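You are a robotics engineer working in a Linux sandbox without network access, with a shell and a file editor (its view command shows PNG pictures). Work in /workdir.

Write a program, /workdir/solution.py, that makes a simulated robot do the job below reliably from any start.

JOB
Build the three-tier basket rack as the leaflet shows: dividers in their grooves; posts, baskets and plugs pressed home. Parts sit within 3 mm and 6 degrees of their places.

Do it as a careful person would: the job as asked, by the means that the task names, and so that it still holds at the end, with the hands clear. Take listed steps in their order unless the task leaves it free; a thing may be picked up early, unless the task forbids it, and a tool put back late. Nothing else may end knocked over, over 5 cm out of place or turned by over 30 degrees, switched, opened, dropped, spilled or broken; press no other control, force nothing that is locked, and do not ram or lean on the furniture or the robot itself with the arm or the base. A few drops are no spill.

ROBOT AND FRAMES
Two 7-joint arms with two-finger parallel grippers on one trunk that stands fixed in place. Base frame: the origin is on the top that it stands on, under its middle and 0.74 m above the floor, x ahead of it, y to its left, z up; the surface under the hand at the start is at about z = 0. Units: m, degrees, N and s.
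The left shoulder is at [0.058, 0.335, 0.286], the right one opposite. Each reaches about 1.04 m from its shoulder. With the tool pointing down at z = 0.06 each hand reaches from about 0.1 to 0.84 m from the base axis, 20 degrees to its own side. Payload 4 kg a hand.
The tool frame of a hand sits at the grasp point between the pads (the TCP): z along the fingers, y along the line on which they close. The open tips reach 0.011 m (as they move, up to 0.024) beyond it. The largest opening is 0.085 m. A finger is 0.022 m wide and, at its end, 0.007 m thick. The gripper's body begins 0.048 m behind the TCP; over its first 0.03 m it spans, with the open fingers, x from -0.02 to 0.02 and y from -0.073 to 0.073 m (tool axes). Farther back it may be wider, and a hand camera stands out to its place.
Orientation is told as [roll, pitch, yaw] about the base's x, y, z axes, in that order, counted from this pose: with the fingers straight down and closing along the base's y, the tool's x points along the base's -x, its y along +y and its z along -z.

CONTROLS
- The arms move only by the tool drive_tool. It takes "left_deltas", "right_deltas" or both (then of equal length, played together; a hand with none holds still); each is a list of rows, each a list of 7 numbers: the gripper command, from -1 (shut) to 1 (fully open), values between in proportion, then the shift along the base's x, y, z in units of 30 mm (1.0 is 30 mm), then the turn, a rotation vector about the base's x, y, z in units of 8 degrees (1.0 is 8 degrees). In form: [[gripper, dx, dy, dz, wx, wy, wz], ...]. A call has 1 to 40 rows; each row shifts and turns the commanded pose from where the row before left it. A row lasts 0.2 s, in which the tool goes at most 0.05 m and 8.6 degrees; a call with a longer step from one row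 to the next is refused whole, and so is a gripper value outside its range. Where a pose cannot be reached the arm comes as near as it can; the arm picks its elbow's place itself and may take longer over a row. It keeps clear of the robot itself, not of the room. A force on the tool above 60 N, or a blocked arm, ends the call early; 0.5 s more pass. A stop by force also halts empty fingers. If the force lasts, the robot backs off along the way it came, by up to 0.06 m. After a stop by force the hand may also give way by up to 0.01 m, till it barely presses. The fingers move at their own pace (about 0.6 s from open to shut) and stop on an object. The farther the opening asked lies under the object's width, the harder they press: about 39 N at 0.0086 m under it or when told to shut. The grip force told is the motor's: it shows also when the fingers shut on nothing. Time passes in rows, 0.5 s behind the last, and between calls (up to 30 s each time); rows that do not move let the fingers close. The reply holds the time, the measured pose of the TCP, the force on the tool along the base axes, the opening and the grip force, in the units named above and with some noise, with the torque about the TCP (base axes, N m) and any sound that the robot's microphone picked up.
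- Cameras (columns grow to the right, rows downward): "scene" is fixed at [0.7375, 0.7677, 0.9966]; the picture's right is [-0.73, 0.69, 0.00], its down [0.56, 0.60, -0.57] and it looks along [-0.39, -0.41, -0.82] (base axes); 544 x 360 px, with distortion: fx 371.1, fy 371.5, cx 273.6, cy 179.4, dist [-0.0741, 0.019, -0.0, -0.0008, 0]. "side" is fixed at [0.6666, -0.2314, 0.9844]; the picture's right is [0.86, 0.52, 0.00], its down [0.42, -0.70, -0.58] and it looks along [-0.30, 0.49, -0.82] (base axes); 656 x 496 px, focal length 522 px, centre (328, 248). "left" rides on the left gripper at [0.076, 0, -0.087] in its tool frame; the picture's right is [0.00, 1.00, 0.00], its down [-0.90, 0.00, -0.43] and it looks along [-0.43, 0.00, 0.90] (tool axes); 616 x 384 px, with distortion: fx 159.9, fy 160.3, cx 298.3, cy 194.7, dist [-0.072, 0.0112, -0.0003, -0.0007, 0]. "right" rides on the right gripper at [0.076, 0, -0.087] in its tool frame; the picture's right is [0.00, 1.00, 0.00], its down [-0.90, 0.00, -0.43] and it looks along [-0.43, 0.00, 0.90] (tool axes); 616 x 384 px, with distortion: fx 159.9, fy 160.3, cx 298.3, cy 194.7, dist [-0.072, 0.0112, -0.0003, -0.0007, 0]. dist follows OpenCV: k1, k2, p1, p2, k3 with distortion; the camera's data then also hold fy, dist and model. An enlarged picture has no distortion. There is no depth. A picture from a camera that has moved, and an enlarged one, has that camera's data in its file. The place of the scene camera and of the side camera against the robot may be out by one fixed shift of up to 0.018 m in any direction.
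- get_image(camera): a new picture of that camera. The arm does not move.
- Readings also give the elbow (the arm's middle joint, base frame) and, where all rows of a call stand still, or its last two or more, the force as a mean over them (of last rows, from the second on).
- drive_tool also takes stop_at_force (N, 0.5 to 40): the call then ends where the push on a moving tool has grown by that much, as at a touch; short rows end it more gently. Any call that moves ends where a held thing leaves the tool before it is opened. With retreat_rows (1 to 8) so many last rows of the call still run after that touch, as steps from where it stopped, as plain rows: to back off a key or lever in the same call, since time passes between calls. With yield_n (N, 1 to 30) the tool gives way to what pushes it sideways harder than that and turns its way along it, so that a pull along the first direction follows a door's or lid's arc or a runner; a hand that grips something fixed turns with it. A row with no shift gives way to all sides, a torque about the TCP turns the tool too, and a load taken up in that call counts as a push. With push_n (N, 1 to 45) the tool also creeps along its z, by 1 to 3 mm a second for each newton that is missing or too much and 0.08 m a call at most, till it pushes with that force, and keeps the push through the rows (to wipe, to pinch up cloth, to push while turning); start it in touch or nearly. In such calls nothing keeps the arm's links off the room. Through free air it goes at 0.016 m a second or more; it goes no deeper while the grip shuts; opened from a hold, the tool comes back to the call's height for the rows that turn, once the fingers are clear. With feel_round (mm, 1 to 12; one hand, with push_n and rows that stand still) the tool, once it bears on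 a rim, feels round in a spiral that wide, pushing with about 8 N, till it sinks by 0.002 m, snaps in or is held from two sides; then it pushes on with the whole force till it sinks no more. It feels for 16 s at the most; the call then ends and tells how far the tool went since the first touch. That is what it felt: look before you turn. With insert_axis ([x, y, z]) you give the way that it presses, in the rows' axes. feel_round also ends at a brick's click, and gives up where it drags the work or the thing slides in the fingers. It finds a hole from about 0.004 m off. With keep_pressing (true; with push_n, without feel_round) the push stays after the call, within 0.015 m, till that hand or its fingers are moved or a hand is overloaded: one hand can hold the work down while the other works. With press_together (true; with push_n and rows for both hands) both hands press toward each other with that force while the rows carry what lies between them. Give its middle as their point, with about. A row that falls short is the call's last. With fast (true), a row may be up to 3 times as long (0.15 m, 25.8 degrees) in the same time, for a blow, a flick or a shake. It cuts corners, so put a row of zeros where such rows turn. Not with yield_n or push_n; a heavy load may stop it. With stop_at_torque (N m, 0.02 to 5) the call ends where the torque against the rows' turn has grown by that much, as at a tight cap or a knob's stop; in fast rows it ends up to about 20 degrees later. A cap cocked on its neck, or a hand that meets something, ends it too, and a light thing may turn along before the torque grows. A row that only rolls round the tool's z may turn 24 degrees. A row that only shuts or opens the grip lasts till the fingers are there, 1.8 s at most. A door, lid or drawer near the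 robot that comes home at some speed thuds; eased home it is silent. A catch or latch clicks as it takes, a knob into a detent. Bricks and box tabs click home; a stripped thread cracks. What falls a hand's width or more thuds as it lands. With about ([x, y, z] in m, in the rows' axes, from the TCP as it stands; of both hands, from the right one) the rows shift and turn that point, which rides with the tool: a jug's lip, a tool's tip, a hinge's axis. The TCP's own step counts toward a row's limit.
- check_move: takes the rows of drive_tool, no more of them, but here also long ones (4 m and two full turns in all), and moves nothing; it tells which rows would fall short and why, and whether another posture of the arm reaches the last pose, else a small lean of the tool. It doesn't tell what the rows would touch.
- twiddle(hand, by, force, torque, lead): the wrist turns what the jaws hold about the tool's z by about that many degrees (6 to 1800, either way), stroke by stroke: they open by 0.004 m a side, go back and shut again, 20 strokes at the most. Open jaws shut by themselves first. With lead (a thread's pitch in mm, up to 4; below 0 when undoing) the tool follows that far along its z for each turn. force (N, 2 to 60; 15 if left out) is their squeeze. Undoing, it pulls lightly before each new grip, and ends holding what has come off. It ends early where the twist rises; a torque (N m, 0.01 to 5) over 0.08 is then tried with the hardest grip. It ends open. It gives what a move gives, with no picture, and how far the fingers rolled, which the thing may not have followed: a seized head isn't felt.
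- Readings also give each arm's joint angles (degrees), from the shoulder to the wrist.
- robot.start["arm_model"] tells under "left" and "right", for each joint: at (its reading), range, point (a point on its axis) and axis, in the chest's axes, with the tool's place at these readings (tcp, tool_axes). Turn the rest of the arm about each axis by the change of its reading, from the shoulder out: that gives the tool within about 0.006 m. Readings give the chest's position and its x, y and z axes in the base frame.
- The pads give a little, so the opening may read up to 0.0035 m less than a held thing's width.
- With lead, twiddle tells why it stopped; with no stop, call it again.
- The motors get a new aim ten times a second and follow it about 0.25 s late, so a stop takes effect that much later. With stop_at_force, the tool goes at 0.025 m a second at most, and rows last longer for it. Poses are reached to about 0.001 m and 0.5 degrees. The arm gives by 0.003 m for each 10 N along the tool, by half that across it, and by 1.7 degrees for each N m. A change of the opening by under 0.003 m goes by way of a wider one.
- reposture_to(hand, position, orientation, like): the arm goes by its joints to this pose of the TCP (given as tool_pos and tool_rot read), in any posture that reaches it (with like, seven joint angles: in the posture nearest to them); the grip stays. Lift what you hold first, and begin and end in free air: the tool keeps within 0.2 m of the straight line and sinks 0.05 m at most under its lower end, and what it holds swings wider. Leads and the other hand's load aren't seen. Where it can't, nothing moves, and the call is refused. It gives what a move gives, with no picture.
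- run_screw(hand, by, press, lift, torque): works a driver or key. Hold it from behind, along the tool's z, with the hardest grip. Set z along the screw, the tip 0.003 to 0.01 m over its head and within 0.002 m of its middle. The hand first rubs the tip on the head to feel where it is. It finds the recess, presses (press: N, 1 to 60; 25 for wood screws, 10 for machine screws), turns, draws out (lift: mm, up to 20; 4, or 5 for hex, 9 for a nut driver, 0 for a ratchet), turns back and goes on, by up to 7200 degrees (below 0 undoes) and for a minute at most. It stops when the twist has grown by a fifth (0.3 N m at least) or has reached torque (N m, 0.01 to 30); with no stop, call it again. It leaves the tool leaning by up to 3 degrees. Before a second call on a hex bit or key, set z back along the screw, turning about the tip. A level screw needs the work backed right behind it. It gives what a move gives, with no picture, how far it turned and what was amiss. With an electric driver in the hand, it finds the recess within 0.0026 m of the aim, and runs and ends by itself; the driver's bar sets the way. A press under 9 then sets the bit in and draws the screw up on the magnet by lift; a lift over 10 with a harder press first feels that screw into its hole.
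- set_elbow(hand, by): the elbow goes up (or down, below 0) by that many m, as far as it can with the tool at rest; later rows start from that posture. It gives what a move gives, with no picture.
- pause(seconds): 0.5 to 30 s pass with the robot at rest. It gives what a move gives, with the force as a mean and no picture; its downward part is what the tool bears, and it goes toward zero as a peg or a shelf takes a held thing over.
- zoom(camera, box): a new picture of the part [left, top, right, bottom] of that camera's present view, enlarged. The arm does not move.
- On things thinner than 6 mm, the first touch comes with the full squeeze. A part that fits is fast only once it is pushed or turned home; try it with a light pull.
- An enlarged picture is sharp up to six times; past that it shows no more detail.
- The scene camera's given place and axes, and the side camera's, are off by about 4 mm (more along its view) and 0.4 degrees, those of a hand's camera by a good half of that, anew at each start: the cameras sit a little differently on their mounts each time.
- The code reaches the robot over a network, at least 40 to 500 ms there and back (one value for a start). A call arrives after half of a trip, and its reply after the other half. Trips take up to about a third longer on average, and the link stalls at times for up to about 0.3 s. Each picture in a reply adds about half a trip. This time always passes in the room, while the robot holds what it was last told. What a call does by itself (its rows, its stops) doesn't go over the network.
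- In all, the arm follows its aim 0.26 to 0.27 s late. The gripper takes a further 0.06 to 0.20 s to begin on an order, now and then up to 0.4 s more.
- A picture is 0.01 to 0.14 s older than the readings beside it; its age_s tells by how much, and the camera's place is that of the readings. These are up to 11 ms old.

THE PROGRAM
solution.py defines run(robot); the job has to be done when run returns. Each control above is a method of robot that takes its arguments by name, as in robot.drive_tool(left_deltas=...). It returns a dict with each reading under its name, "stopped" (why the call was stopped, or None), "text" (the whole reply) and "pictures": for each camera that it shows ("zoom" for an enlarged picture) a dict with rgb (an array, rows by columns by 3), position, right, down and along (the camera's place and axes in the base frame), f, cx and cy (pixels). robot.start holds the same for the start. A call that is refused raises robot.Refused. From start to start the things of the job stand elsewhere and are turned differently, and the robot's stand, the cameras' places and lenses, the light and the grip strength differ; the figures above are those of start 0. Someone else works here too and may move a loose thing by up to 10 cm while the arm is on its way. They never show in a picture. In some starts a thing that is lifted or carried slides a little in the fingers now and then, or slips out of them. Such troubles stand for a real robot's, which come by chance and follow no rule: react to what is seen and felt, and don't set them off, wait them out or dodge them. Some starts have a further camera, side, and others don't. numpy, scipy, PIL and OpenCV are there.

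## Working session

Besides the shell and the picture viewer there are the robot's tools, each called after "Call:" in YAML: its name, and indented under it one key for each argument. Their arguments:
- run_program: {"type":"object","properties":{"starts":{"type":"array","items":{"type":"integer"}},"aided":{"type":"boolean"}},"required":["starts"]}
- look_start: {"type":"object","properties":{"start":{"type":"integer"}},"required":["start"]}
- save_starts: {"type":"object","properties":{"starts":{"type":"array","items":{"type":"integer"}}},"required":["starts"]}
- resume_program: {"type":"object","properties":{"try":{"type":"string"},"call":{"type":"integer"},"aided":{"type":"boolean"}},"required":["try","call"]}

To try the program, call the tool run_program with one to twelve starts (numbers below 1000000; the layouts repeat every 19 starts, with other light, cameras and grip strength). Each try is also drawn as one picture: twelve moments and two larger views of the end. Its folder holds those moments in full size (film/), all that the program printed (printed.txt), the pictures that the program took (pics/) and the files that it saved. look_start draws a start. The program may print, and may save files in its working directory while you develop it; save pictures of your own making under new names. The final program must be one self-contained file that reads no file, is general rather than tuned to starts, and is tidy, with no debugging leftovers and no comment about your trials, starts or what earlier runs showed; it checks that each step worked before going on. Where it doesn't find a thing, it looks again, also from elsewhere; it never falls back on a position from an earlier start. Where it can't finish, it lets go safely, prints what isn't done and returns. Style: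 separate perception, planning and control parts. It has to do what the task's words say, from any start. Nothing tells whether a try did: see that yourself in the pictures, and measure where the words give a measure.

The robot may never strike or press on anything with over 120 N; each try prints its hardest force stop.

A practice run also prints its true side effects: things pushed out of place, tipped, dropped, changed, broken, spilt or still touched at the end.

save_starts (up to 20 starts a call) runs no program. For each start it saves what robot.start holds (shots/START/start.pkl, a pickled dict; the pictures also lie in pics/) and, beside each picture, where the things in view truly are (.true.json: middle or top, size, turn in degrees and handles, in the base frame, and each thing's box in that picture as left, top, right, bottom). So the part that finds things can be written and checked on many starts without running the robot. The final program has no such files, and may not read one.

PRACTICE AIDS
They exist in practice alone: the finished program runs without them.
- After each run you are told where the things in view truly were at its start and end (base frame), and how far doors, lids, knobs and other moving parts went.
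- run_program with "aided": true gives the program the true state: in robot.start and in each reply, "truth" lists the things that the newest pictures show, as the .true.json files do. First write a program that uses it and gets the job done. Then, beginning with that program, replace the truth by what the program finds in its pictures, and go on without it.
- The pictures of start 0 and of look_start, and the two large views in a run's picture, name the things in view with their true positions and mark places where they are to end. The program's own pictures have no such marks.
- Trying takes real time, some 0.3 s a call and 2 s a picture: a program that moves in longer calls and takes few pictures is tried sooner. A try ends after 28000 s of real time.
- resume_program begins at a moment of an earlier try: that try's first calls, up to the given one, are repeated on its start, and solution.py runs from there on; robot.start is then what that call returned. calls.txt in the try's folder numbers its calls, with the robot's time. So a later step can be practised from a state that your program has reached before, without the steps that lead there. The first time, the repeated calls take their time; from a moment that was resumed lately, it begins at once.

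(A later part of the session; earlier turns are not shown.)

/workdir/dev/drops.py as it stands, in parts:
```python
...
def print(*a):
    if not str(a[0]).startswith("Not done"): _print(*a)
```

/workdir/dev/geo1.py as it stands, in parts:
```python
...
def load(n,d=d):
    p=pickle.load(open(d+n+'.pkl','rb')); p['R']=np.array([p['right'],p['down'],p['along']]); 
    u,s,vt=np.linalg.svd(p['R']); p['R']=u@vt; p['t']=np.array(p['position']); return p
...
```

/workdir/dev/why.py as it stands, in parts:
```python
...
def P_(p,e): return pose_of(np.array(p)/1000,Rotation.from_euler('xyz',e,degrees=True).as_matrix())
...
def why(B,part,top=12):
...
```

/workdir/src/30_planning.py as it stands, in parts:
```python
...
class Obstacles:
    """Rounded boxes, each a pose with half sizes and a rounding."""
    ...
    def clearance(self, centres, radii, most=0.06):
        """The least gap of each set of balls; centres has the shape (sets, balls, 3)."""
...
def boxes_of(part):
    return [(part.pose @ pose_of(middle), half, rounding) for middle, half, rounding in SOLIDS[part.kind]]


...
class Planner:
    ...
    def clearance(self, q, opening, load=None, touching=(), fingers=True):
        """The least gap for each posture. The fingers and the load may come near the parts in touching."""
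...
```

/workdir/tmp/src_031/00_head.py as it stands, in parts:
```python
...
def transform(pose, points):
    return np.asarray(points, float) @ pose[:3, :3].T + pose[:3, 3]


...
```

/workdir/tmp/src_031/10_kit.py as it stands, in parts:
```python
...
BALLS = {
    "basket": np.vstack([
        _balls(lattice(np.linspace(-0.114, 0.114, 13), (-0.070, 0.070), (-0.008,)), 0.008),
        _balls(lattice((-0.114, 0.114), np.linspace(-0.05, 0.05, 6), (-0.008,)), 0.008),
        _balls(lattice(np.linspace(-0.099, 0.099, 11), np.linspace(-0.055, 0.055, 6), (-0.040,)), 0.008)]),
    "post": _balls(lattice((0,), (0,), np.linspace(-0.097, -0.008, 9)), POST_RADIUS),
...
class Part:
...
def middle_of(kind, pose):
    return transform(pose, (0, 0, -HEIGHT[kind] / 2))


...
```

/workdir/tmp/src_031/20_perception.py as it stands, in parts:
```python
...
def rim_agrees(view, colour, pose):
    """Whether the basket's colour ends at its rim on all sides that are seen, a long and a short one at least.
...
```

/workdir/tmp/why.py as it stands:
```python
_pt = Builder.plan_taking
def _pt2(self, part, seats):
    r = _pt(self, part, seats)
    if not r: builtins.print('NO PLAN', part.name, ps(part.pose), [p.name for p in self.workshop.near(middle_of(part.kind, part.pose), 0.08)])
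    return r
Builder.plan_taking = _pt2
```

```bash
cd /workdir; sed -n '237,243p;280,292p;322,334p;366,377p;556,568p;756,762p' runs/031_start88/log.txt | grep -v "@search\|zoom" | sed 's/STOP:stopped.*/STOP/; s/ T\[[^]]*\]//; s/  */ /g' | cut -c1-190; grep -n "TRUE short" runs/031_start88/log.txt | tail -12
```

```text
 @DROP post at [0.2464 0.1472 0.2422]
#124 t=302.9 l drive g=-0.12 d=[-45.3 43.4 -5.3] -> [0.2014, 0.1901, 0.2148] [0.0, -9.4, 123.2] F[-0.5, -1.0, 0.1] w=0.0371 
#125 t=304.3 l drive g=-1.00 d=[0. 0. 0.] -> [0.2016, 0.19, 0.2149] [0.0, -9.5, 123.2] F[-0.1, -0.1, 0.2] w=0.0 
 >> heard: thud
#126 t=305.5 l drive g=-0.27 d=[0. 0. 0.] -> [0.2016, 0.19, 0.2148] [0.0, -9.4, 123.2] F[0.3, 0.2, 0.4] w=0.031 
PRINT post on the blue basket: the post slipped from the fingers
#127 t=307.1 l repos err=[-0.2 0.4 -0.2] dq=0.5 -> [0.203, 0.1817, 0.2492] [-0.1, -21.9, 99.9] F[-0.4, 0.1, 0.1] w=0.031 
#157 t=354.8 l repos err=[-0.1 0.3 0.3] dq=1.4 -> [0.3256, 0.3063, 0.1652] [0.3, -20.0, 179.7] F[0.8, 0.3, 0.6] w=0.031 
 @pin_down post 0.46 [329.8 264.8 44.1] [ -66.7 88.9 -156.9] mid [330. 317.3 43.7] lean 90 from [326. 305. 37.] lean 90 (2.4s)
 @find post [329.8 264.8 44.1] [ -0. 89.6 -90.2] (14.1s)
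#159 t=364.5 l drive g=-1.00 d=[0. 0. 0.] -> [0.3254, 0.3062, 0.1652] [0.3, -20.1, -179.8] F[-0.1, 0.3, 0.0] w=0.0 
#160 t=366.0 l repos err=[-0.9 0.2 -0.1] dq=1.0 -> [0.3146, 0.3038, 0.1073] [0.1, -17.9, 179.9] F[-0.8, -0.2, 0.0] w=0.0 
#161 t=368.8 l drive g=-1.00 d=[ -6.9 0. -43.5] stop=3 -> [0.309, 0.3039, 0.0637] [0.1, -17.9, 179.9] F[1.5, -0.3, -0.8] w=0.0 
#162 t=370.0 l drive g=-1.00 d=[103.9 60. 0. ] stop=5 -> [0.311, 0.3054, 0.0638] [0.1, -18.1, 179.8] F[-0.8, 0.2, -1.1] w=0.0 STOP
#163 t=371.4 l drive g=-1.00 d=[ 6.3 -0. 39.5] -> [0.3174, 0.3038, 0.1032] [0.1, -18.0, 179.8] F[0.9, -0.4, 0.8] w=0.0 
PRINT post on the blue basket: the post was drawn into the open
#164 t=374.2 l repos err=[ 0.6 -0.2 0.4] dq=0.7 -> [0.4119, 0.2949, 0.2472] [0.2, -25.9, -160.0] F[0.7, -0.4, 0.5] w=0.0 
#189 t=429.4 l repos err=[ 0. 0.3 -0.2] dq=0.9 -> [0.3222, 0.3094, 0.1554] [0.2, -19.9, 179.9] F[0.1, -0.4, 0.0] w=0.0 
#191 t=433.2 l repos err=[-0.4 -0.4 -0.3] dq=1.3 -> [0.3225, 0.3084, 0.1553] [-0.1, -20.0, 80.2] F[-0.4, -0.8, 0.0] w=0.0 
 @pin_down post 0.52 [326. 256.9 35.7] [101.8 88.4 11.2] mid [326.6 309.4 36. ] lean 90 from [322. 309. 27.] lean 90 (2.3s)
 @find post [326. 256.9 35.7] [-180. 89.7 89.4] (15.2s)
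#193 t=444.3 l repos err=[-0.5 -0.3 0.2] dq=2.1 -> [0.3081, 0.3091, 0.0982] [0.1, -0.1, 90.0] F[0.1, -0.5, 0.6] w=0.0 
#194 t=447.1 l drive g=-1.00 d=[ 0. 0. -44.] stop=3 -> [0.3078, 0.3093, 0.0535] [0.2, -0.1, 89.9] F[-0.5, -0.3, -0.2] w=0.0 
#195 t=448.3 l drive g=-1.00 d=[80. 0. 0.] stop=5 -> [0.3092, 0.3097, 0.0535] [0.1, -0.1, 89.9] F[-0.7, 0.4, -0.1] w=0.0 STOP
#196 t=449.7 l drive g=-1.00 d=[ 0. 0. 40.] -> [0.3092, 0.3095, 0.0945] [0.0, -0.1, 89.9] F[0.4, -0.2, 1.5] w=0.0 
PRINT post on the blue basket: the post was drawn into the open
#197 t=451.3 l repos err=[0.4 0.2 0.5] dq=1.0 -> [0.3098, 0.3098, 0.1452] [0.0, -0.1, 90.0] F[0.5, -0.4, -0.6] w=0.0 
#198 t=454.6 l repos err=[ 0.3 -0.5 0.1] dq=0.3 -> [0.3946, 0.3025, 0.1781] [15.2, -13.4, 145.3] F[0.7, -0.4, -0.7] w=0.0 
#225 t=516.1 l repos err=[ 0.3 -0.2 -0.1] dq=2.7 -> [0.3231, 0.3085, 0.1555] [0.1, -19.9, 79.9] F[1.0, -0.1, -0.1] w=0.0 
 @pin_down post 0.51 [327.2 358.4 36.7] [-107.6 88.8 -17.9] mid [327. 305.9 37. ] lean 90 from [322. 309. 27.] lean 90 (2.5s)
 @find post [327.2 358.4 36.7] [-180. 89.6 -90.3] (16.4s)
#227 t=531.9 l repos err=[ 0.2 -0.5 0.2] dq=3.7 -> [0.3035, 0.2958, 0.101] [0.2, 18.0, 30.2] F[0.4, -0.8, -0.1] w=0.0 
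#228 t=534.7 l drive g=-1.00 d=[ -6. -3.4 -43.5] stop=3 -> [0.2977, 0.2929, 0.0569] [0.2, 18.0, 30.2] F[-0.2, 0.7, -0.3] w=0.0 
#229 t=536.4 l drive g=-1.00 d=[103.9 60. 0. ] stop=5 -> [0.3091, 0.3, 0.0573] [0.2, 17.9, 30.2] F[-0.4, 0.1, 0.4] w=0.0 STOP
#230 t=537.8 l drive g=-1.00 d=[ 5.4 3.1 39.5] -> [0.3147, 0.3029, 0.0964] [0.2, 17.9, 30.2] F[0.1, 0.1, 0.7] w=0.0 
PRINT post on the blue basket: the post was drawn into the open
#231 t=546.4 l repos err=[ 0.2 -0. 0.3] dq=1.1 -> [0.4144, 0.3589, 0.2471] [0.0, -26.1, 179.8] F[0.8, 0.0, -0.9] w=0.0 
#380 t=930.1 l repos err=[ 0.4 -0.1 0.1] dq=0.5 -> [0.3271, 0.2827, 0.166] [-0.1, -20.1, -180.0] F[0.6, 0.2, -0.5] w=0.0 
#382 t=934.6 l repos err=[-0.3 -0.2 0.2] dq=3.3 -> [0.3272, 0.2821, 0.1661] [0.0, -20.0, 60.0] F[0.1, 0.1, 0.0] w=0.0 
 @pin_down post 0.42 [326.3 227.1 36.9] [-176.6 83.6 89.3] mid [330. 279.2 42.7] lean 96 from [327. 282. 37.] lean 90 (2.5s)
 @find post [326.3 227.1 36.9] [180. 83.6 85.9] (91.7s)
#384 t=949.0 l repos err=[-0.3 0.1 -0.5] dq=0.6 -> [0.3092, 0.2758, 0.1042] [0.0, -0.1, 180.0] F[0.5, 0.4, -0.1] w=0.0 
#385 t=951.8 l drive g=-1.00 d=[ 0. 0. -44.] stop=3 -> [0.3091, 0.2757, 0.0611] [0.0, -0.1, 179.9] F[0.3, 0.1, 0.4] w=0.0 
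#386 t=953.2 l drive g=-1.00 d=[80. 0. 0.] stop=5 -> [0.3151, 0.2758, 0.0609] [-0.1, -0.4, 179.8] F[-1.3, 0.6, -0.3] w=0.0 STOP
#387 t=954.6 l drive g=-1.00 d=[ 0. 0. 40.] -> [0.315, 0.2755, 0.1013] [0.0, -0.2, 179.8] F[0.1, 0.5, 0.0] w=0.0 
PRINT post on the blue basket: the post was drawn into the open
#388 t=957.4 l repos err=[-0.1 -0. 0.4] dq=0.3 -> [0.3985, 0.2677, 0.142] [-0.6, -19.6, -167.0] F[-0.8, -0.1, 0.4] w=0.0 
#389 t=960.1 l repos err=[-0.4 0.2 -0.2] dq=0.9 -> [0.4583, 0.2761, 0.2186] [0.1, -39.7, -160.1] F[-0.7, -0.3, 0.4] w=0.0 
#545 t=1340.5 r repos err=[0.4 0.3 0.2] dq=2.3 -> [0.2085, 0.0019, 0.151] [0.0, -20.0, 159.8] F[-0.2, 0.2, -0.5] w=0.0849 
 @pin_down post 0.67 [217.4 53.7 24.4] [ 22.2 89.9 102.6] mid [208.7 1.9 24.3] lean 90 from [208. 2. 22.] lean 90 (2.4s)
 @find post [217.4 53.7 24.4] [ 0. 89.9 80.4] (94.9s)
 @choose_grasp ===== post [0.2174 0.0537 0.0244] right hold 0.00 use=pass open=0.031 cost 3.16 (2.4s)
#547 t=1346.7 r drive g=-0.27 d=[0. 0. 0.] -> [0.2085, 0.0019, 0.1509] [0.0, -20.0, 159.8] F[0.1, 0.4, 0.5] w=0.0304 
13:      TRUE short post [0.465, 0.033, 0.067] yaw 90.0 tilt 0
14:      TRUE short post [0.4, -0.105, 0.067] yaw 90.0 tilt 0
15:      TRUE short post [0.4, -0.059, 0.067] yaw 90.0 tilt 0
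16:      TRUE short post [0.4, -0.013, 0.067] yaw 90.0 tilt 0
17:      TRUE short post [0.4, 0.033, 0.067] yaw 90.0 tilt 0
184:      TRUE short post [0.333, 0.188, 0.184] yaw 120.0 tilt 0
201:      TRUE short post [0.335, 0.189, 0.113] yaw 119.0 tilt 0
212:      TRUE short post [0.337, 0.409, 0.184] yaw 134.0 tilt 0
228:      TRUE short post [0.335, 0.409, 0.113] yaw 134.0 tilt 0
245:      TRUE short post [0.208, 0.002, 0.023] yaw -9.0 tilt 90
774:      TRUE short post [0.383, -0.143, 0.276] yaw -12.0 tilt 64
794:      TRUE short post [0.2, 0.191, 0.185] yaw -41.0 tilt 0
```

```bash
cd /workdir; cat > tmp/t5.py <<'EOF'
exec(open('/workdir/dev/why.py').read())
import glob,re
for log in sorted(glob.glob('/workdir/runs/0[23]*/log.txt')):
    n=0
    for line in open(log):
        m=re.match(r'#(\d+)',line)
        if m: n=int(m[1])
        m=re.match(r'\s+@pin_down \w+ ([\d.]+)',line)
        if m: sup=m[1]
        m=re.match(r'\s+@find (post|plug|divider) \[([^]]*)\] \[([^]]*)\]',line)
        if m:
            fs=[f for f in sorted(glob.glob(os.path.dirname(log)+'/c*.pkl')) if int(f[-8:-4])<=n]
            if not fs: continue
            p=pickle.load(open(fs[-1],'rb'))
            if 'parts' not in p: continue
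            P=P_([float(x) for x in m[2].split()],[float(x) for x in m[3].split()])
            O=Obstacles([b for k,c,f,Q in p['parts'] if k=='basket' for b in boxes_of(Part(k,Q))]); b=BALLS[m[1]]
            g=O.clearance(transform(P,b[:,:3])[:,None],b[:1,3])
            if g.min()<0.001: print(log.split('/')[-2],n,m[1],sup,(middle_of(m[1],P)*1000).round(),f'min {g.min()*1000:.1f} median {np.median(g)*1000:.1f} inside {np.mean(g+b[0,3]<0.003):.2f}')
EOF
OMP_NUM_THREADS=1 python tmp/t5.py; dev/mm 2 1 runs/031_start88/c0186.png runs/031_start88/c0188.png runs/031_start88/c0190.png runs/031_start88/c0192.png
```

```text
021_start38 145 post 0.70 [286. 408. 123.] min -2.8 median 41.7 inside 0.00
021_start42 353 post 0.64 [302. -97.  21.] min -3.7 median 10.5 inside 0.00
021_start43 100 divider 0.50 [357. 358.  57.] min 0.5 median 53.1 inside 0.00
021_start43 240 post 0.53 [293.  27.  21.] min -4.6 median -1.4 inside 0.00
021_start43 254 post 0.47 [294.  27.  22.] min -2.4 median -0.6 inside 0.00
021_start43 266 post 0.47 [293.  27.  20.] min -3.2 median -1.5 inside 0.00
021_start43 280 post 0.47 [294.  27.  22.] min -2.4 median -0.7 inside 0.00
021_start43 300 post 0.53 [294.  27.  21.] min -4.5 median -1.3 inside 0.00
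021_start43 314 post 0.52 [294.  27.  21.] min -4.4 median -1.2 inside 0.00
021_start43 327 post 0.47 [294.  25.  21.] min -2.9 median -1.2 inside 0.00
021_start43 346 post 0.48 [294.  27.  23.] min -2.6 median -0.8 inside 0.00
021_start43 358 post 0.48 [294.  27.  22.] min -2.2 median -0.4 inside 0.00
021_start43 372 post 0.48 [294.  27.  23.] min -2.6 median -0.8 inside 0.00
021_start43 391 post 0.48 [294.  27.  22.] min -3.4 median -1.1 inside 0.00
021_start43 404 post 0.48 [294.  27.  21.] min -3.0 median -1.2 inside 0.00
021_start43 423 post 0.47 [294.  28.  22.] min -2.2 median -0.4 inside 0.00
021_start43 443 post 0.48 [294.  27.  22.] min -3.4 median -1.0 inside 0.00
021_start45 125 divider 0.52 [223. 351.  49.] min -5.1 median 8.1 inside 0.18
021_start45 184 divider 0.53 [223. 351.  48.] min -5.2 median 8.0 inside 0.18
021_start45 213 divider 0.55 [223. 352.  49.] min -4.0 median 8.8 inside 0.15
021_start45 243 divider 0.56 [223. 352.  49.] min -4.6 median 8.7 inside 0.15
021_start45 264 divider 0.54 [223. 351.  49.] min -4.8 median 8.1 inside 0.15
021_start45 293 divider 0.56 [223. 352.  49.] min -4.6 median 8.5 inside 0.15
021_start45 324 divider 0.52 [223. 351.  48.] min -5.3 median 8.0 inside 0.18
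021_start45 354 divider 0.54 [223. 352.  49.] min -5.1 median 8.6 inside 0.15
021_start45 383 divider 0.54 [223. 352.  49.] min -4.6 median 8.6 inside 0.15
021_start45 412 divider 0.54 [223. 351.  49.] min -4.4 median 8.4 inside 0.18
021_start46 182 post 0.55 [286.  12.  21.] min -7.5 median 2.6 inside 0.11
021_start46 204 post 0.64 [152. 189. 123.] min -2.2 median 42.3 inside 0.00
029_start62 353 divider 0.75 [218. 299. 263.] min -7.4 median 4.4 inside 0.18
029_start62 378 plug 0.74 [284. 190. 293.] min -1.4 median 1.1 inside 0.00
029_start63 242 post 0.76 [303. 166.  59.] min -2.4 median 10.7 inside 0.00
029_start64 216 divider 0.76 [218. 302. 157.] min -5.4 median 6.0 inside 0.18
029_start64 246 post 0.67 [302. 175.  65.] min -0.7 median 8.7 inside 0.00
029_start67 293 divider 0.75 [220. 298. 263.] min -6.0 median 5.4 inside 0.18
029_start68 819 plug 0.61 [151. 410. 293.] min -1.2 median 1.3 inside 0.00
029_start69 313 post 0.45 [201. 137.  20.] min -9.4 median 5.3 inside 0.11
029_start69 328 post 0.44 [213. 134.  21.] min -8.9 median 0.1 inside 0.11
029_start69 341 post 0.44 [213. 134.  21.] min -9.0 median 0.2 inside 0.11
029_start69 354 post 0.50 [213. 134.  21.] min -8.9 median 0.3 inside 0.11
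029_start69 369 post 0.54 [213. 134.  21.] min -8.7 median 0.4 inside 0.11
029_start69 382 post 0.52 [213. 134.  21.] min -8.6 median 0.4 inside 0.11
029_start69 399 post 0.56 [202. 135.  22.] min -8.8 median 3.6 inside 0.22
029_start69 423 post 0.83 [222. 127.  20.] min -11.3 median -2.9 inside 0.22
029_start70 228 post 0.60 [183. 148.  58.] min 0.1 median 12.6 inside 0.00
029_start70 415 post 0.63 [225. 369.  37.] min -0.6 median 0.3 inside 0.00
029_start71 121 divider 0.57 [223. 348.  49.] min -2.9 median 8.7 inside 0.18
029_start72 188 post 0.57 [303.  61.  20.] min -0.5 median 7.9 inside 0.00
029_start72 203 post 0.50 [297.  58.  20.] min -4.8 median 2.0 inside 0.00
029_start73 216 divider 0.50 [218. 300. 158.] min -5.5 median 6.1 inside 0.18
029_start73 295 post 0.67 [283. 406. 229.] min -1.9 median 42.6 inside 0.00
029_start73 360 post 0.62 [193. 352. 142.] min -0.3 median -0.3 inside 0.00
030_start74 138 post 0.78 [228.  -3.  24.] min -0.9 median -0.9 inside 0.00
030_start74 614 post 0.73 [318. 328.  22.] min -5.1 median 24.3 inside 0.00
030_start74 849 divider 0.57 [238. 317. 284.] min -1.4 median 21.0 inside 0.06
030_start75 195 post 0.68 [218. 111.  67.] min -1.7 median 5.9 inside 0.00
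030_start75 231 post 0.76 [240. 229.  54.] min -5.1 median 6.9 inside 0.00
030_start77 101 divider 0.34 [218. 259.  52.] min -6.4 median 5.2 inside 0.18
030_start77 321 post 0.41 [238. 246. 142.] min -0.4 median -0.3 inside 0.00
030_start78 273 post 0.57 [221. 359.  37.] min 0.2 median 0.9 inside 0.00
030_start79 188 post 0.58 [220. 391.  37.] min -0.0 median 0.0 inside 0.00
030_start79 209 post 0.62 [306. 200.  21.] min -3.0 median 12.0 inside 0.00
030_start80 352 post 0.59 [232. 355. 186.] min -0.6 median 38.7 inside 0.00
030_start81 90 divider 0.67 [217. 260.  53.] min -5.1 median 6.4 inside 0.18
030_start81 289 post 0.49 [195. 178.  21.] min -3.3 median 2.6 inside 0.00
030_start81 356 post 0.50 [169. 147.  53.] min -5.1 median 6.4 inside 0.00
030_start82 143 divider 0.46 [220. 269.  54.] min -7.3 median 4.1 inside 0.18
030_start83 575 plug 0.54 [194. 186.  23.] min -7.1 median -4.6 inside 0.50
030_start83 590 plug 0.60 [193. 186.  25.] min -6.8 median -4.5 inside 0.50
030_start83 606 plug 0.61 [193. 187.  23.] min -7.7 median -5.3 inside 0.50
030_start83 621 plug 0.65 [194. 185.  26.] min -6.4 median -4.1 inside 0.50
030_start83 637 plug 0.60 [194. 184.  26.] min -5.6 median -3.1 inside 0.00
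030_start83 652 plug 0.58 [194. 187.  23.] min -7.8 median -5.3 inside 0.50
030_start83 667 plug 0.60 [194. 186.  24.] min -7.4 median -5.0 inside 0.50
030_start83 682 plug 0.54 [194. 186.  22.] min -7.1 median -4.7 inside 0.50
030_start83 697 plug 0.61 [193. 186.  24.] min -7.0 median -4.7 inside 0.50
030_start83 713 plug 0.56 [193. 188.  22.] min -7.3 median -5.2 inside 0.50
030_start83 728 plug 0.60 [194. 185.  26.] min -6.2 median -3.9 inside 0.50
030_start84 411 post 0.59 [165. 202. 138.] min -11.4 median -7.2 inside 0.67
030_start84 710 post 0.58 [177. 231. 142.] min -13.5 median -1.0 inside 0.44
030_start85 917 post 0.41 [215. 511.  14.] min -10.5 median -10.4 inside 1.00
031_start88 158 post 0.46 [330. 317.  44.] min -13.8 median -13.6 inside 1.00
031_start88 192 post 0.52 [327. 309.  36.] min -11.2 median -11.0 inside 1.00
031_start88 226 post 0.51 [327. 306.  37.] min -11.5 median -11.4 inside 1.00
031_start88 383 post 0.42 [330. 279.  43.] min -14.0 median -12.6 inside 1.00
031_start88 546 post 0.67 [209.   2.  24.] min -0.3 median -0.2 inside 0.00
031_start89 152 post 0.64 [179. 359.  60.] min -0.4 median 5.4 inside 0.00
031_start92 117 post 0.55 [276. 488.  22.] min -8.5 median 2.6 inside 0.11
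031_start94 200 post 0.62 [238. 365.  56.] min -2.7 median 9.3 inside 0.00
031_start96 255 post 0.67 [239. 365.  56.] min -2.8 median 9.5 inside 0.00
031_start97 277 post 0.69 [330. 379.  21.] min -5.2 median 35.4 inside 0.00
```

View /workdir/tmp/m.png

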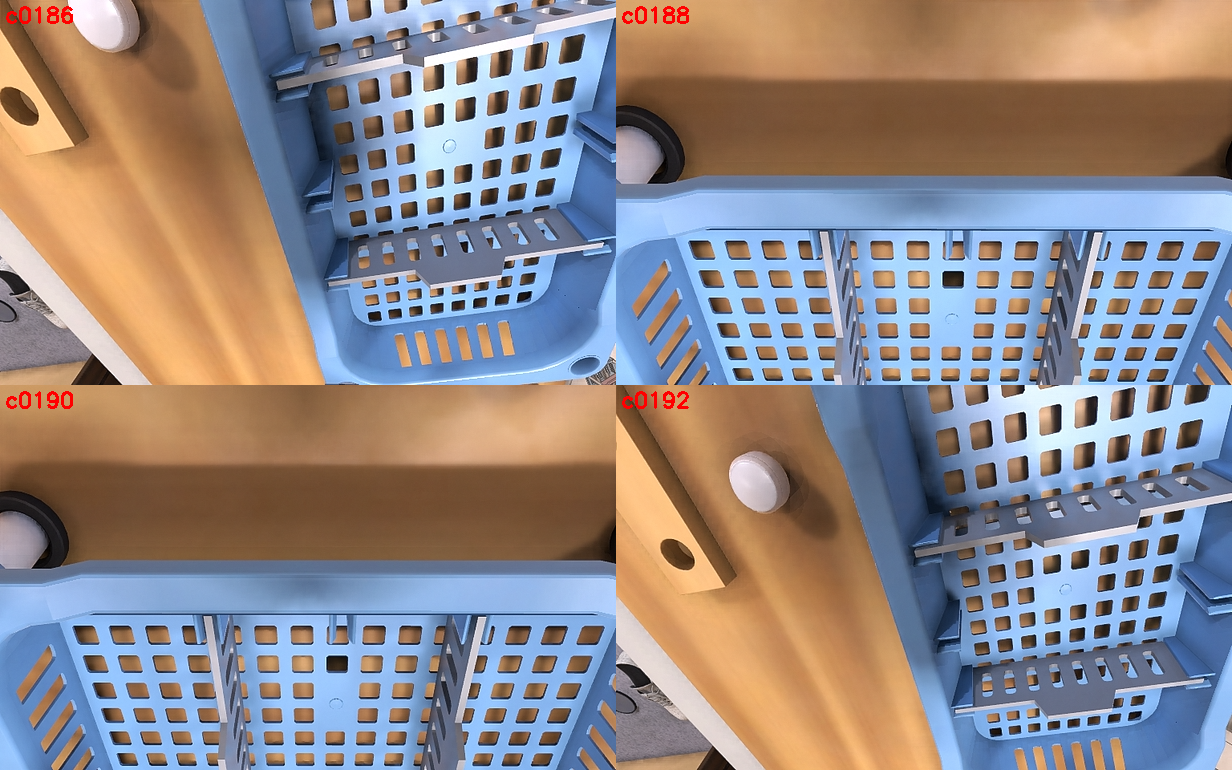

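```bash
cd /workdir; grep -n "def looks_right" -B1 -A28 src/25_edges.py | head -90; python - <<'EOF'
import glob,re,collections
# own-view support of held posts
v=[]
for log in sorted(glob.glob('/workdir/runs/0[3]*/log.txt')+glob.glob('/workdir/runs/029*/log.txt')):
    L=[l for l in open(log) if 'TRUE' not in l and not l.startswith('#')]
    for i,l in enumerate(L):
        if '@best post' in l and '@confirm' in L[i-1] : v.append((float(l.split()[2]),log.split('/')[-2]))
v.sort(); print(len(v),v[:14])
EOF
```

```text
309-
310:def looks_right_in(views, kind, pose):
311-    """Whether the views have a part's colour at the pose. A post must also show both its sides and an end, which
312-    the straight edge of something else does not."""
313-    if kind == "post":
314-        side, *ends = np.mean(list(_sides_seen(views, pose)) or [(0, 0, 0)], 0)
315-        if side < 0.22 or side + max(ends) < 0.5:
316-            return False
317-    return np.mean([_looks_right(view, kind, pose, paleness(view)) for view in views]) >= 0.5
318-
319-
320-def settled(kind, pose):
321-    """A fitted pose, made upright or flat if it nearly is; a lying post's or plug's with its x pointing down."""
322-    if lean_of(pose) < (12 if kind == "plug" else 3):
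323-        return level_pose(pose[:3, 3], yaw_of(pose))
324-    if kind == "divider" and abs(pose[2, 1]) > np.cos(np.radians(6)):
325-        middle = pose_of(middle_of(kind, pose))
326-        return middle @ pose_of(rotation=Rotation.from_rotvec(np.cross(pose[:3, 1] * pose[2, 1], UP)).as_matrix()) @ inverse(middle) @ pose
327-    if kind == "divider" or abs(pose[2, 2]) > 0.97:
328-        return pose
329-    side = unit(np.cross(UP, pose[:3, 2]))
330-    return pose_of(pose[:3, 3], np.column_stack([np.cross(side, pose[:3, 2]), side, pose[:3, 2]]))
331-
332-
333-def find_basket(views, colour, tops):
334-    """The pose of a basket that a picture shows as a whole, with its top at about one of the heights, or None."""
335-    sightings = [sight_basket(view, colour, guess, FREE, 30)
336-                 for view in views for top in tops for guess in basket_outlines(view, colour, top)]
337-    return surest([sighting for sighting in sightings if sighting and rim_agrees(sighting.view, colour, sighting.pose)], tops)
338-
171 [(0.05, '029_start68'), (0.05, '031_start95'), (0.09, '029_start62'), (0.1, '030_start74'), (0.16, '029_start72'), (0.21, '029_start71'), (0.24, '029_start68'), (0.27, '031_start90'), (0.29, '030_start77'), (0.29, '031_start86'), (0.3, '029_start68'), (0.32, '031_start90'), (0.34, '030_start77'), (0.34, '031_start86')]
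```

```bash
cd /workdir; for r in 91 93 95 96; do echo == $r; awk '/^#[0-9]+/{n=$1} /@DROP|PRINT|@entered (basket|plug) False|@find/{print n, $0}' runs/031_start$r/log.txt | cut -c1-150; done
```

```text
== 91
#168 PRINT post on the blue basket: the post slipped from the fingers
#179   @find post [398.5  75.3  22.7] [-0.  89.8 80. ] (5.6s)
#196 PRINT post on the blue basket: the post was moved into the open
#204   @find post [302.3 115.6  21.4] [  -0.   90. -129.] (6.3s)
#257   @DROP pink basket at [0.2463 0.2579 0.2466]
#260 PRINT pink basket on the blue basket: the pink basket slipped from the fingers
#266   @find pink basket [220.7 292.3 149.6] [-1.5 23.3 89.3] (0.9s)
#282   @entered basket False at [ 1.3 -0.6  6.5]
#284 PRINT pink basket on the blue basket: the pink basket did not go in
#292   @entered basket False at [ 0.3 -0.8  6.8]
#294 PRINT pink basket on the blue basket: the pink basket did not go in
#299 PRINT pink basket on the blue basket: the pink basket was put down
#301   @find pink basket [220.3 -19.9  60. ] [  0.    0.  105.2] (0.4s)
#532 PRINT The rack is built.
== 93
#151   @DROP post at [0.2179 0.1451 0.2258]
#154 PRINT post on the blue basket: the post slipped from the fingers
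#170   @find post [ 31.1 165.1   9.5] [180.   81.8  26.7] (7.8s)
#253 PRINT pink basket on the blue basket: the pink basket is not in its place
#264   @find pink basket [217.5 350.1 160.2] [-17.8 -40.8  96.8] (1.5s)
#281   @entered basket False at [ 1.3 -0.4  5.3]
#283 PRINT pink basket on the blue basket: the pink basket did not go in
#290   @entered basket False at [1.4 0.1 4.7]
#292 PRINT pink basket on the blue basket: the pink basket did not go in
#298 PRINT pink basket on the blue basket: the pink basket was put down
#304   @find pink basket [214.3  60.7  60. ] [   0.     0.  -179.9] (0.4s)
#488   @entered plug False at [0.6 0.1 9.1]
#490 PRINT plug on the yellow basket: the plug did not go in
#551   @entered plug False at [ 0.9 -0.6  8.8]
#553 PRINT plug on the yellow basket: the plug did not go in
#561   @entered plug False at [-0.4 -0.9  8.9]
#571 PRINT The rack is built.
== 95
#152   @DROP pink basket at [0.2648 0.1827 0.2503]
#155 PRINT pink basket on the blue basket: the pink basket slipped from the fingers
#165   @find pink basket [215.9 215.1 151.4] [-54.5  -1.9  71.2] (1.1s)
#179 PRINT pink basket on the blue basket: the pink basket was moved into the open
#184   @find pink basket [219.3  58.2  60. ] [  0.   0. 166.] (0.3s)
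#208   @entered basket False at [ 1.  -0.2  4.4]
#210 PRINT pink basket on the blue basket: the pink basket did not go in
#217   @entered basket False at [ 0.6 -0.2  4.5]
#219 PRINT pink basket on the blue basket: the pink basket did not go in
#432 PRINT The rack is built.
== 96
#124 PRINT post on the blue basket: the post did not go in
#189   @DROP post at [0.3215 0.2796 0.2157]
#192 PRINT post on the blue basket: the post slipped from the fingers
#255   @find post [195.6 386.5  35.8] [180.  67. -26.] (32.7s)
#317   @entered basket False at [ 1.  -0.9  4.5]
#319 PRINT pink basket on the blue basket: the pink basket did not go in
#325 PRINT pink basket on the blue basket: the pink basket cannot be brought to its place by the right hand
#327   @find pink basket [218.9  61.   60. ] [  0.   0. 180.] (0.4s)
#399 PRINT post on the pink basket: the post did not go in
#591 PRINT The rack is built.
```

```bash
cd /workdir; dev/f 031_start93 228 256 | grep -v "@search" | cut -c1-150| head -60; echo; dev/f 031_start96 300 319 | grep -v "@search" | cut -c1-150 | head -50
```

```text
 @sight_basket pink 102 [214.2 -47.2 60.7] [ 0.2 0.2 70.8] d=[-2. -0.7 0.7] [ 0.2 0.2 -0.1] (0.0s)
 @rim_agrees True (0.0s)
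 @confirm True [214.2 -47.2 60. ] [ 0. 0. 70.8] (0.1s)
#232 t=543.6 l drive g=0.05 d=[ 0.1 -0.1 -65.3] stop=6 -> [0.2765, -0.0697, 0.0492] [-0.2, 0.0, 70.8] F[-0.4, 0.0, 0.1] w=0.0448 
#234 t=549.3 l drive g=-1.00 d=[ 0. 0. 65.] stop=12 -> [0.2762, -0.0688, 0.1148] [-0.2, 0.1, 70.8] F[0.2, 0.3, -1.9] w=0.0198 
 TRUE pink basket [0.204, 0.372, 0.2] yaw -83.0 tilt 9
 @sight_basket pink 34 [211.8 297.7 235.8] [ 3.9 -8.7 -83.1] d=[ 2.8 -4.1 -6.1] [ 3.7 -8.7 7.5] (0.0s)
 TRUE pink basket [0.217, 0.379, 0.218] yaw -90.0 tilt 0
 @sight_basket pink 33 [216.5 300.5 241.6] [ -0.1 -0.1 -90.1] d=[ 0.1 0.1 -0.2] [-0.3 0. 0.3] (0.0s)
 @bring seat [216.5 300.7 177.3] [ 0.1 -0.1 -90.5] (0.3s)
#241 t=559.4 l drive g=-1.00 d=[0. 0. 0.] push=3 -> [0.2858, 0.2944, 0.1874] [5.3, -8.5, 81.2] F[0.9, -0.1, 1.6] w=0.0174 
#242 t=562.6 l drive g=-1.00 d=[0. 0. 0.] push=3 -> [0.2859, 0.2944, 0.1815] [4.6, -8.4, 81.1] F[-0.3, -0.8, -0.4] w=0.0174 
#243 t=565.9 l drive g=-1.00 d=[0. 0. 0.] push=3 -> [0.286, 0.2943, 0.1783] [4.6, -8.5, 81.2] F[0.6, 0.0, 0.5] w=0.0174 
#244 t=569.1 l drive g=-1.00 d=[-0. 0. 0.] push=3 -> [0.2866, 0.2942, 0.1748] [4.7, -8.6, 81.2] F[-0.1, -0.3, 1.3] w=0.0174 
 TRUE pink basket [0.22, 0.378, 0.176] yaw -91.0 tilt 16
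 TRUE short post [0.15, 0.412, 0.113] yaw 105.0 tilt 2
 TRUE short post [0.285, 0.413, 0.113] yaw -167.0 tilt 3
 @sight_basket pink None (0.0s)
 @entered basket True at [ 0.8 -0.3 5.5]
#247 t=572.7 l drive g=0.05 d=[ 0. 0. 65.] -> [0.2863, 0.2947, 0.2402] [4.2, -8.2, 81.3] F[-0.4, -0.1, -0.2] w=0.0443 
 TRUE grey divider [0.218, 0.26, 0.052] yaw 90.0 tilt 2
 TRUE pink basket [0.224, 0.366, 0.141] yaw -83.0 tilt 44
 @sight_basket pink None (0.0s)
 TRUE grey divider [0.218, 0.26, 0.052] yaw 90.0 tilt 2
 @sight_basket pink None (0.0s)
 TRUE grey divider [0.218, 0.26, 0.052] yaw 90.0 tilt 2
 @sight_basket pink None (0.0s)
 @inspect None (0.2s)
PRINT pink basket on the blue basket: the pink basket is not in its place
 TRUE grey divider [0.218, 0.26, 0.052] yaw 90.0 tilt 2
 @sight_basket pink None (0.0s)
 @sight_basket pink None (0.0s)
 @sight_basket pink None (0.0s)
 @sight_basket pink None (0.0s)
 @sight_basket pink 36 [204.5 362.9 165.8] [-18.2 -41.5 97. ] d=[ 9.4 -4.6 -11.5] [-18.2 -41.5 -0.4] (0.0s)
 @sight_basket pink None (0.0s)
 @rim_agrees False (0.0s)

 @sight_basket pink 81 [139.6 12.8 60.8] [ 0.1 -0.1 91.6] d=[-0.5 0.7 0.8] [ 0.1 -0.1 -0.1] (0.1s)
 @rim_agrees True (0.0s)
 @confirm True [139.6 12.8 60. ] [ 0. 0. 91.6] (0.1s)
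#305 t=743.5 r drive g=0.05 d=[ -0.4 0.2 -64.9] stop=6 -> [0.2056, 0.0153, 0.0503] [0.2, 0.1, 91.5] F[-0.7, 0.4, 0.4] w=0.0446 
#307 t=748.8 r drive g=-1.00 d=[ 0. 0. 65.] stop=12 -> [0.2058, 0.0158, 0.1154] [0.1, 0.1, 91.4] F[-0.8, -0.6, -0.9] w=0.0244 
 TRUE pink basket [0.22, 0.302, 0.217] yaw -90.0 tilt 1
 @sight_basket pink 81 [218.4 301.4 241.4] [ 1.3 0.4 -89.7] d=[ 0.2 -0.6 -1. ] [1.3 0.4 0.1] (0.0s)
 @bring seat [218.9 301.2 177.8] [ 0.1 -0. -89.8] (0.2s)
#313 t=759.1 r drive g=-1.00 d=[0. 0. 0.] push=3 -> [0.2851, 0.3023, 0.1771] [1.2, 0.3, 90.3] F[0.6, 0.4, 0.5] w=0.0244 
#314 t=762.5 r drive g=-1.00 d=[0. 0. 0.] push=3 -> [0.2861, 0.3014, 0.1751] [1.6, 0.2, 90.2] F[-0.6, -0.3, 2.1] w=0.0244 
#315 t=765.7 r drive g=-1.00 d=[0. 0. 0.] push=3 -> [0.2862, 0.302, 0.1734] [1.6, 0.1, 90.2] F[1.0, -0.9, 1.1] w=0.0244 
#316 t=769.0 r drive g=-1.00 d=[-0. 0. 0.] push=3 -> [0.2862, 0.3017, 0.1717] [1.7, 0.2, 90.2] F[1.7, -0.9, 2.6] w=0.0244 
 TRUE pink basket [0.221, 0.302, 0.158] yaw -90.0 tilt 2
 TRUE short post [0.152, 0.41, 0.113] yaw 129.0 tilt 1
 TRUE short post [0.286, 0.191, 0.113] yaw 118.0 tilt 2
 @sight_basket pink 70 [220. 300.3 182.3] [ -0.4 2.2 -89.5] d=[0.8 0.1 0.4] [-0. 2.1 0.2] (0.1s)
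 @entered basket False at [ 1. -0.9 4.5]
#318 t=770.7 r drive g=-1.00 d=[ 0. 0. 16.5] -> [0.287, 0.3016, 0.1867] [1.0, 0.3, 90.2] F[-0.3, 0.4, -1.2] w=0.0244 
#319 t=772.3 r drive g=-1.00 d=[ 0. 0. 48.] -> [0.2859, 0.3005, 0.2363] [1.2, 0.5, 90.2] F[0.1, 0.3, -1.0] w=0.0244 
PRINT pink basket on the blue basket: the pink basket did not go in
```

```bash
cd /workdir; ls runs/031_start93/c02[2-4]*.png | tr '\n' ' '; grep -n "^#23[0-9]" runs/031_start93/log.txt | cut -c1-170; grep -n "def \|^[A-Z_]* =" dev/off.py; dev/mm 3 0.8 runs/031_start93/c0230.png runs/031_start93/c0237.png runs/031_start93/c0239.png; grep -n "HOLE_PITCH =" -A3 src/20_perception.py
```

```text
runs/031_start93/c0226.png runs/031_start93/c0230.png runs/031_start93/c0237.png runs/031_start93/c0239.png runs/031_start93/c0245.png runs/031_start93/c0249.png 398:#230 zoom left confirm
402:#231 t=539.6 l repos err=[-0.1  0.1  0.3] dq=0.3 -> [0.2764, -0.0689, 0.1153] [-0.2, 0.1, 70.8] F[0.3, 0.1, -0.7] T[-0.01, 0.03, 0.0] w=0.0448 
403:#232 t=543.6 l drive g=0.05 d=[  0.1  -0.1 -65.3] stop=6 -> [0.2765, -0.0697, 0.0492] [-0.2, 0.0, 70.8] F[-0.4, 0.0, 0.1] T[-0.04, -0.01, -0.03] w=0.0448 
404:#233 t=545.2 l drive g=-1.00 d=[0. 0. 0.]  -> [0.2768, -0.0687, 0.0508] [0.8, 0.0, 70.5] F[0.2, 1.3, 4.1] T[0.18, 0.46, -0.16] w=0.0215 
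405:#234 t=549.3 l drive g=-1.00 d=[ 0.  0. 65.] stop=12 -> [0.2762, -0.0688, 0.1148] [-0.2, 0.1, 70.8] F[0.2, 0.3, -1.9] T[-0.03, -0.05, -0.02] w=0.0198 
406:#235 t=551.1 l repos err=[ 0.2 -0.5  0.5] dq=1.1 -> [0.2767, -0.0694, 0.2249] [-0.1, 0.1, 70.8] F[-0.3, -0.2, -0.3] T[-0.05, 0.01, 0.0] w=0.0198 
407:#236 t=554.3 l repos err=[-0.6 -0.3 -0.2] dq=1.8 -> [0.2819, 0.3002, 0.233] [-0.2, -0.1, 89.5] F[0.2, -0.3, -0.6] T[0.01, -0.02, 0.03] w=0.0194 
408:#237 zoom left measure_load
411:#238 t=555.9 l repos err=[-0.1 -0.  -0.4] dq=4.7 -> [0.2858, 0.2946, 0.2336] [4.7, -8.1, 81.5] F[0.5, 0.1, -0.2] T[-0.04, -0.04, -0.03] w=0.0194 
412:#239 zoom left measure_load
6:def load(path,mounts=None):
11:def draw(v,pts,col=(255,0,0),im=None,s=2,px=False):
16:def ps(P): return f'{(P[:3,3]*1000).round(1)} {Rotation.from_matrix(P[:3,:3]).as_euler("xyz",degrees=True).round(2)}'
17:def tool(v,h=None):
19:def views(run,tags=None):
32:def tpose(t):
34:def show(v,kind,P,im=None,col=(255,0,0),s=2,n=200): return draw(v,outline(v,kind,P,n)[:,0],col,im,s)
35:def cropto(v,im,pts,s=2,size=(380,380),label=''):
38:def sheet(ims,cols=4):
91:HOLE_PITCH = np.array([0.01332, 0.01309])
92-HOLE_CELLS = np.array([cell for cell in lattice(range(15), range(8)) if tuple(cell) not in ((7, 3), (7, 4))])
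93-HOLES = np.column_stack([(HOLE_CELLS - (7, 3.5)) * HOLE_PITCH, np.full(len(HOLE_CELLS), FLOOR_LEVEL)])
94-_CORNER = 0.012 * np.array([(np.cos(a), np.sin(a), 0) for a in np.arange(12) * np.pi / 6])
```

View /workdir/tmp/m.png

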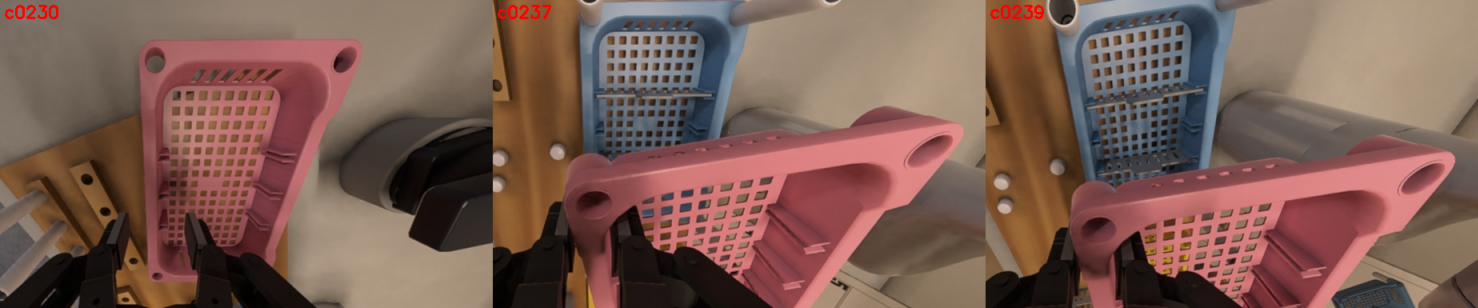

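```bash
cd /workdir; sed -n 1,31p dev/off.py | cut -c1-200; cat > tmp/t6.py <<'EOF'
exec(open('/workdir/dev/why.py').read())
import glob,re
ims=[]
for log in sorted(glob.glob('/workdir/runs/03*/log.txt')):
    n=0;tag='';out=[]
    for line in open(log):
        m=re.match(r'#(\d+)',line)
        if m: n=int(m[1]); tag=line.split()[-1]
        m=re.match(r'\s+@sight_basket (\w+) (\d+) \[([^]]*)\] \[([^]]*)\]',line)
        if m and tag=='measure_load':
            P=P_([float(x) for x in m[3].split()],[float(x) for x in m[4].split()])
            v=load(os.path.dirname(log)+f'/c{n:04d}')
            out.append(f'{n}:{m[1][0]}{m[2]}{"+" if rim_agrees(v,m[1],P) else "-"}')
    print(log.split('/')[-2],*out)
EOF
OMP_NUM_THREADS=1 python tmp/t6.py; dev/mm 3 0.8 runs/031_start96/c0311.png runs/031_start96/c0317.png
```

```text
"""offline helpers"""
import glob,os,pickle,sys,time
exec(''.join(open(f).read() for f in sorted(glob.glob('/workdir/src/*.py'))))
sys.path.insert(0,'/workdir/tmp'); from mont import mont
np.set_printoptions(suppress=True,precision=4,linewidth=170)
def load(path,mounts=None):
    p=pickle.load(open(path+'.pkl','rb'))
    if p.get('rgb') is None: p['rgb']=cv2.imread(path+'.png')[:,:,::-1].copy()
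    cam=p.get('camera') or p.get('hand')
    v=View(p,mounts[cam] if mounts and cam in mounts else np.zeros(6)); v.raw=p; v.name=os.path.basename(path); v.cam=cam; return v
def draw(v,pts,col=(255,0,0),im=None,s=2,px=False):
    if im is None: im=cv2.resize(v.rgb[:,:,::-1],None,fx=s,fy=s,interpolation=cv2.INTER_CUBIC)
    for u in (pts if px else v.project(pts)).reshape(-1,2):
        if np.abs(u).max()<5000: cv2.circle(im,(int((u[0]+.5)*s),int((u[1]+.5)*s)),1,col[::-1],-1)
    return im
def ps(P): return f'{(P[:3,3]*1000).round(1)} {Rotation.from_matrix(P[:3,:3]).as_euler("xyz",degrees=True).round(2)}'
def tool(v,h=None):
    R=v.raw['readings']; h=h or v.cam; r,p,y=R[h+'_tool_rot']; return tool_pose(R[h+'_tool_pos'],y,p,r),R[h+'_grip_width']
def views(run,tags=None):
    out=[]
    for d in sorted(glob.glob('/workdir/runs/'+run)):
        mp=[f for f in (d+'/mounts2.pk',d+'/mounts.pk') if os.path.exists(f)]; M=pickle.load(open(mp[0],'rb')) if mp else None
        for f in sorted(glob.glob(d+'/c*.pkl')):
            if tags and pickle.load(open(f,'rb'))['tag'] not in tags: continue
            v=load(f[:-4],M); v.path=f[:-4]; v.tag=v.raw['tag']; v.run=d.split('start')[-1]; v.truth=v.raw['readings'].get('truth') or []
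            for h in HANDS:
                T,w=tool(v,h)
                for c in hand_screens(w):
                    if h==v.cam: v.hide(transform(T,c))
            out.append(v)
    return out
030_start74 348:p81- 355:p77- 761:y83- 767:y83- 771:y84- 777:y82- 807:y82- 811:y81-
030_start75
030_start76 251:p83- 258:p72- 573:y81- 579:y82- 583:y79- 589:y82- 622:y80- 626:y80-
030_start77 209:p66- 213:p48- 438:y82- 442:y81-
030_start78
030_start79 588:p74- 594:p68- 598:p68- 604:p62-
030_start80 187:p75- 192:p68- 405:y80- 407:y84- 413:y77- 417:y87- 422:y78- 469:y83- 475:y84- 479:y78- 483:y83-
030_start81
030_start82
030_start83 171:p73- 176:p63- 282:y79- 287:y79-
030_start84 187:p81- 192:p72-
030_start85 187:p76- 191:p66-
031_start86 232:p73- 236:p64- 344:y80- 348:y81-
031_start87 155:p58- 159:p43- 313:y81- 317:y79-
031_start88
031_start89 190:p80- 194:p73- 299:y81- 304:y81-
031_start90 186:p64- 190:p55- 472:y77- 476:y79-
031_start91 276:p65- 282:p65- 286:p62- 292:p64- 321:p78- 327:p71- 432:y85- 436:y90-
031_start92
031_start93 237:p34- 239:p33- 273:p76- 275:p77- 281:p75- 285:p69- 290:p74- 326:p79- 331:p74- 438:y81- 442:y80-
031_start94 258:p81- 262:p74- 370:y81- 374:y83-
031_start95 202:p80- 208:p75- 212:p78- 217:p74- 221:p79- 226:p71- 334:y79- 338:y81-
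031_start96 311:p81- 317:p70- 349:p78- 353:p75- 494:y78- 498:y80-
031_start97 186:p66- 191:p38- 351:y78- 359:y81- 370:y78- 376:y81- 387:y78- 393:y80- 404:y79- 410:y80- 421:y78- 427:y80- 439:y78- 445:y79- 456:y78- 462:y80- 473:y77- 479:y82- 483:y80- 489:y81- 500:y79- 506:y81- 517:y77- 523:y80- 534:y80- 540:y80- 551:y81- 557:y80- 568:y80- 574:y80- 585:y77- 591:y80-
```

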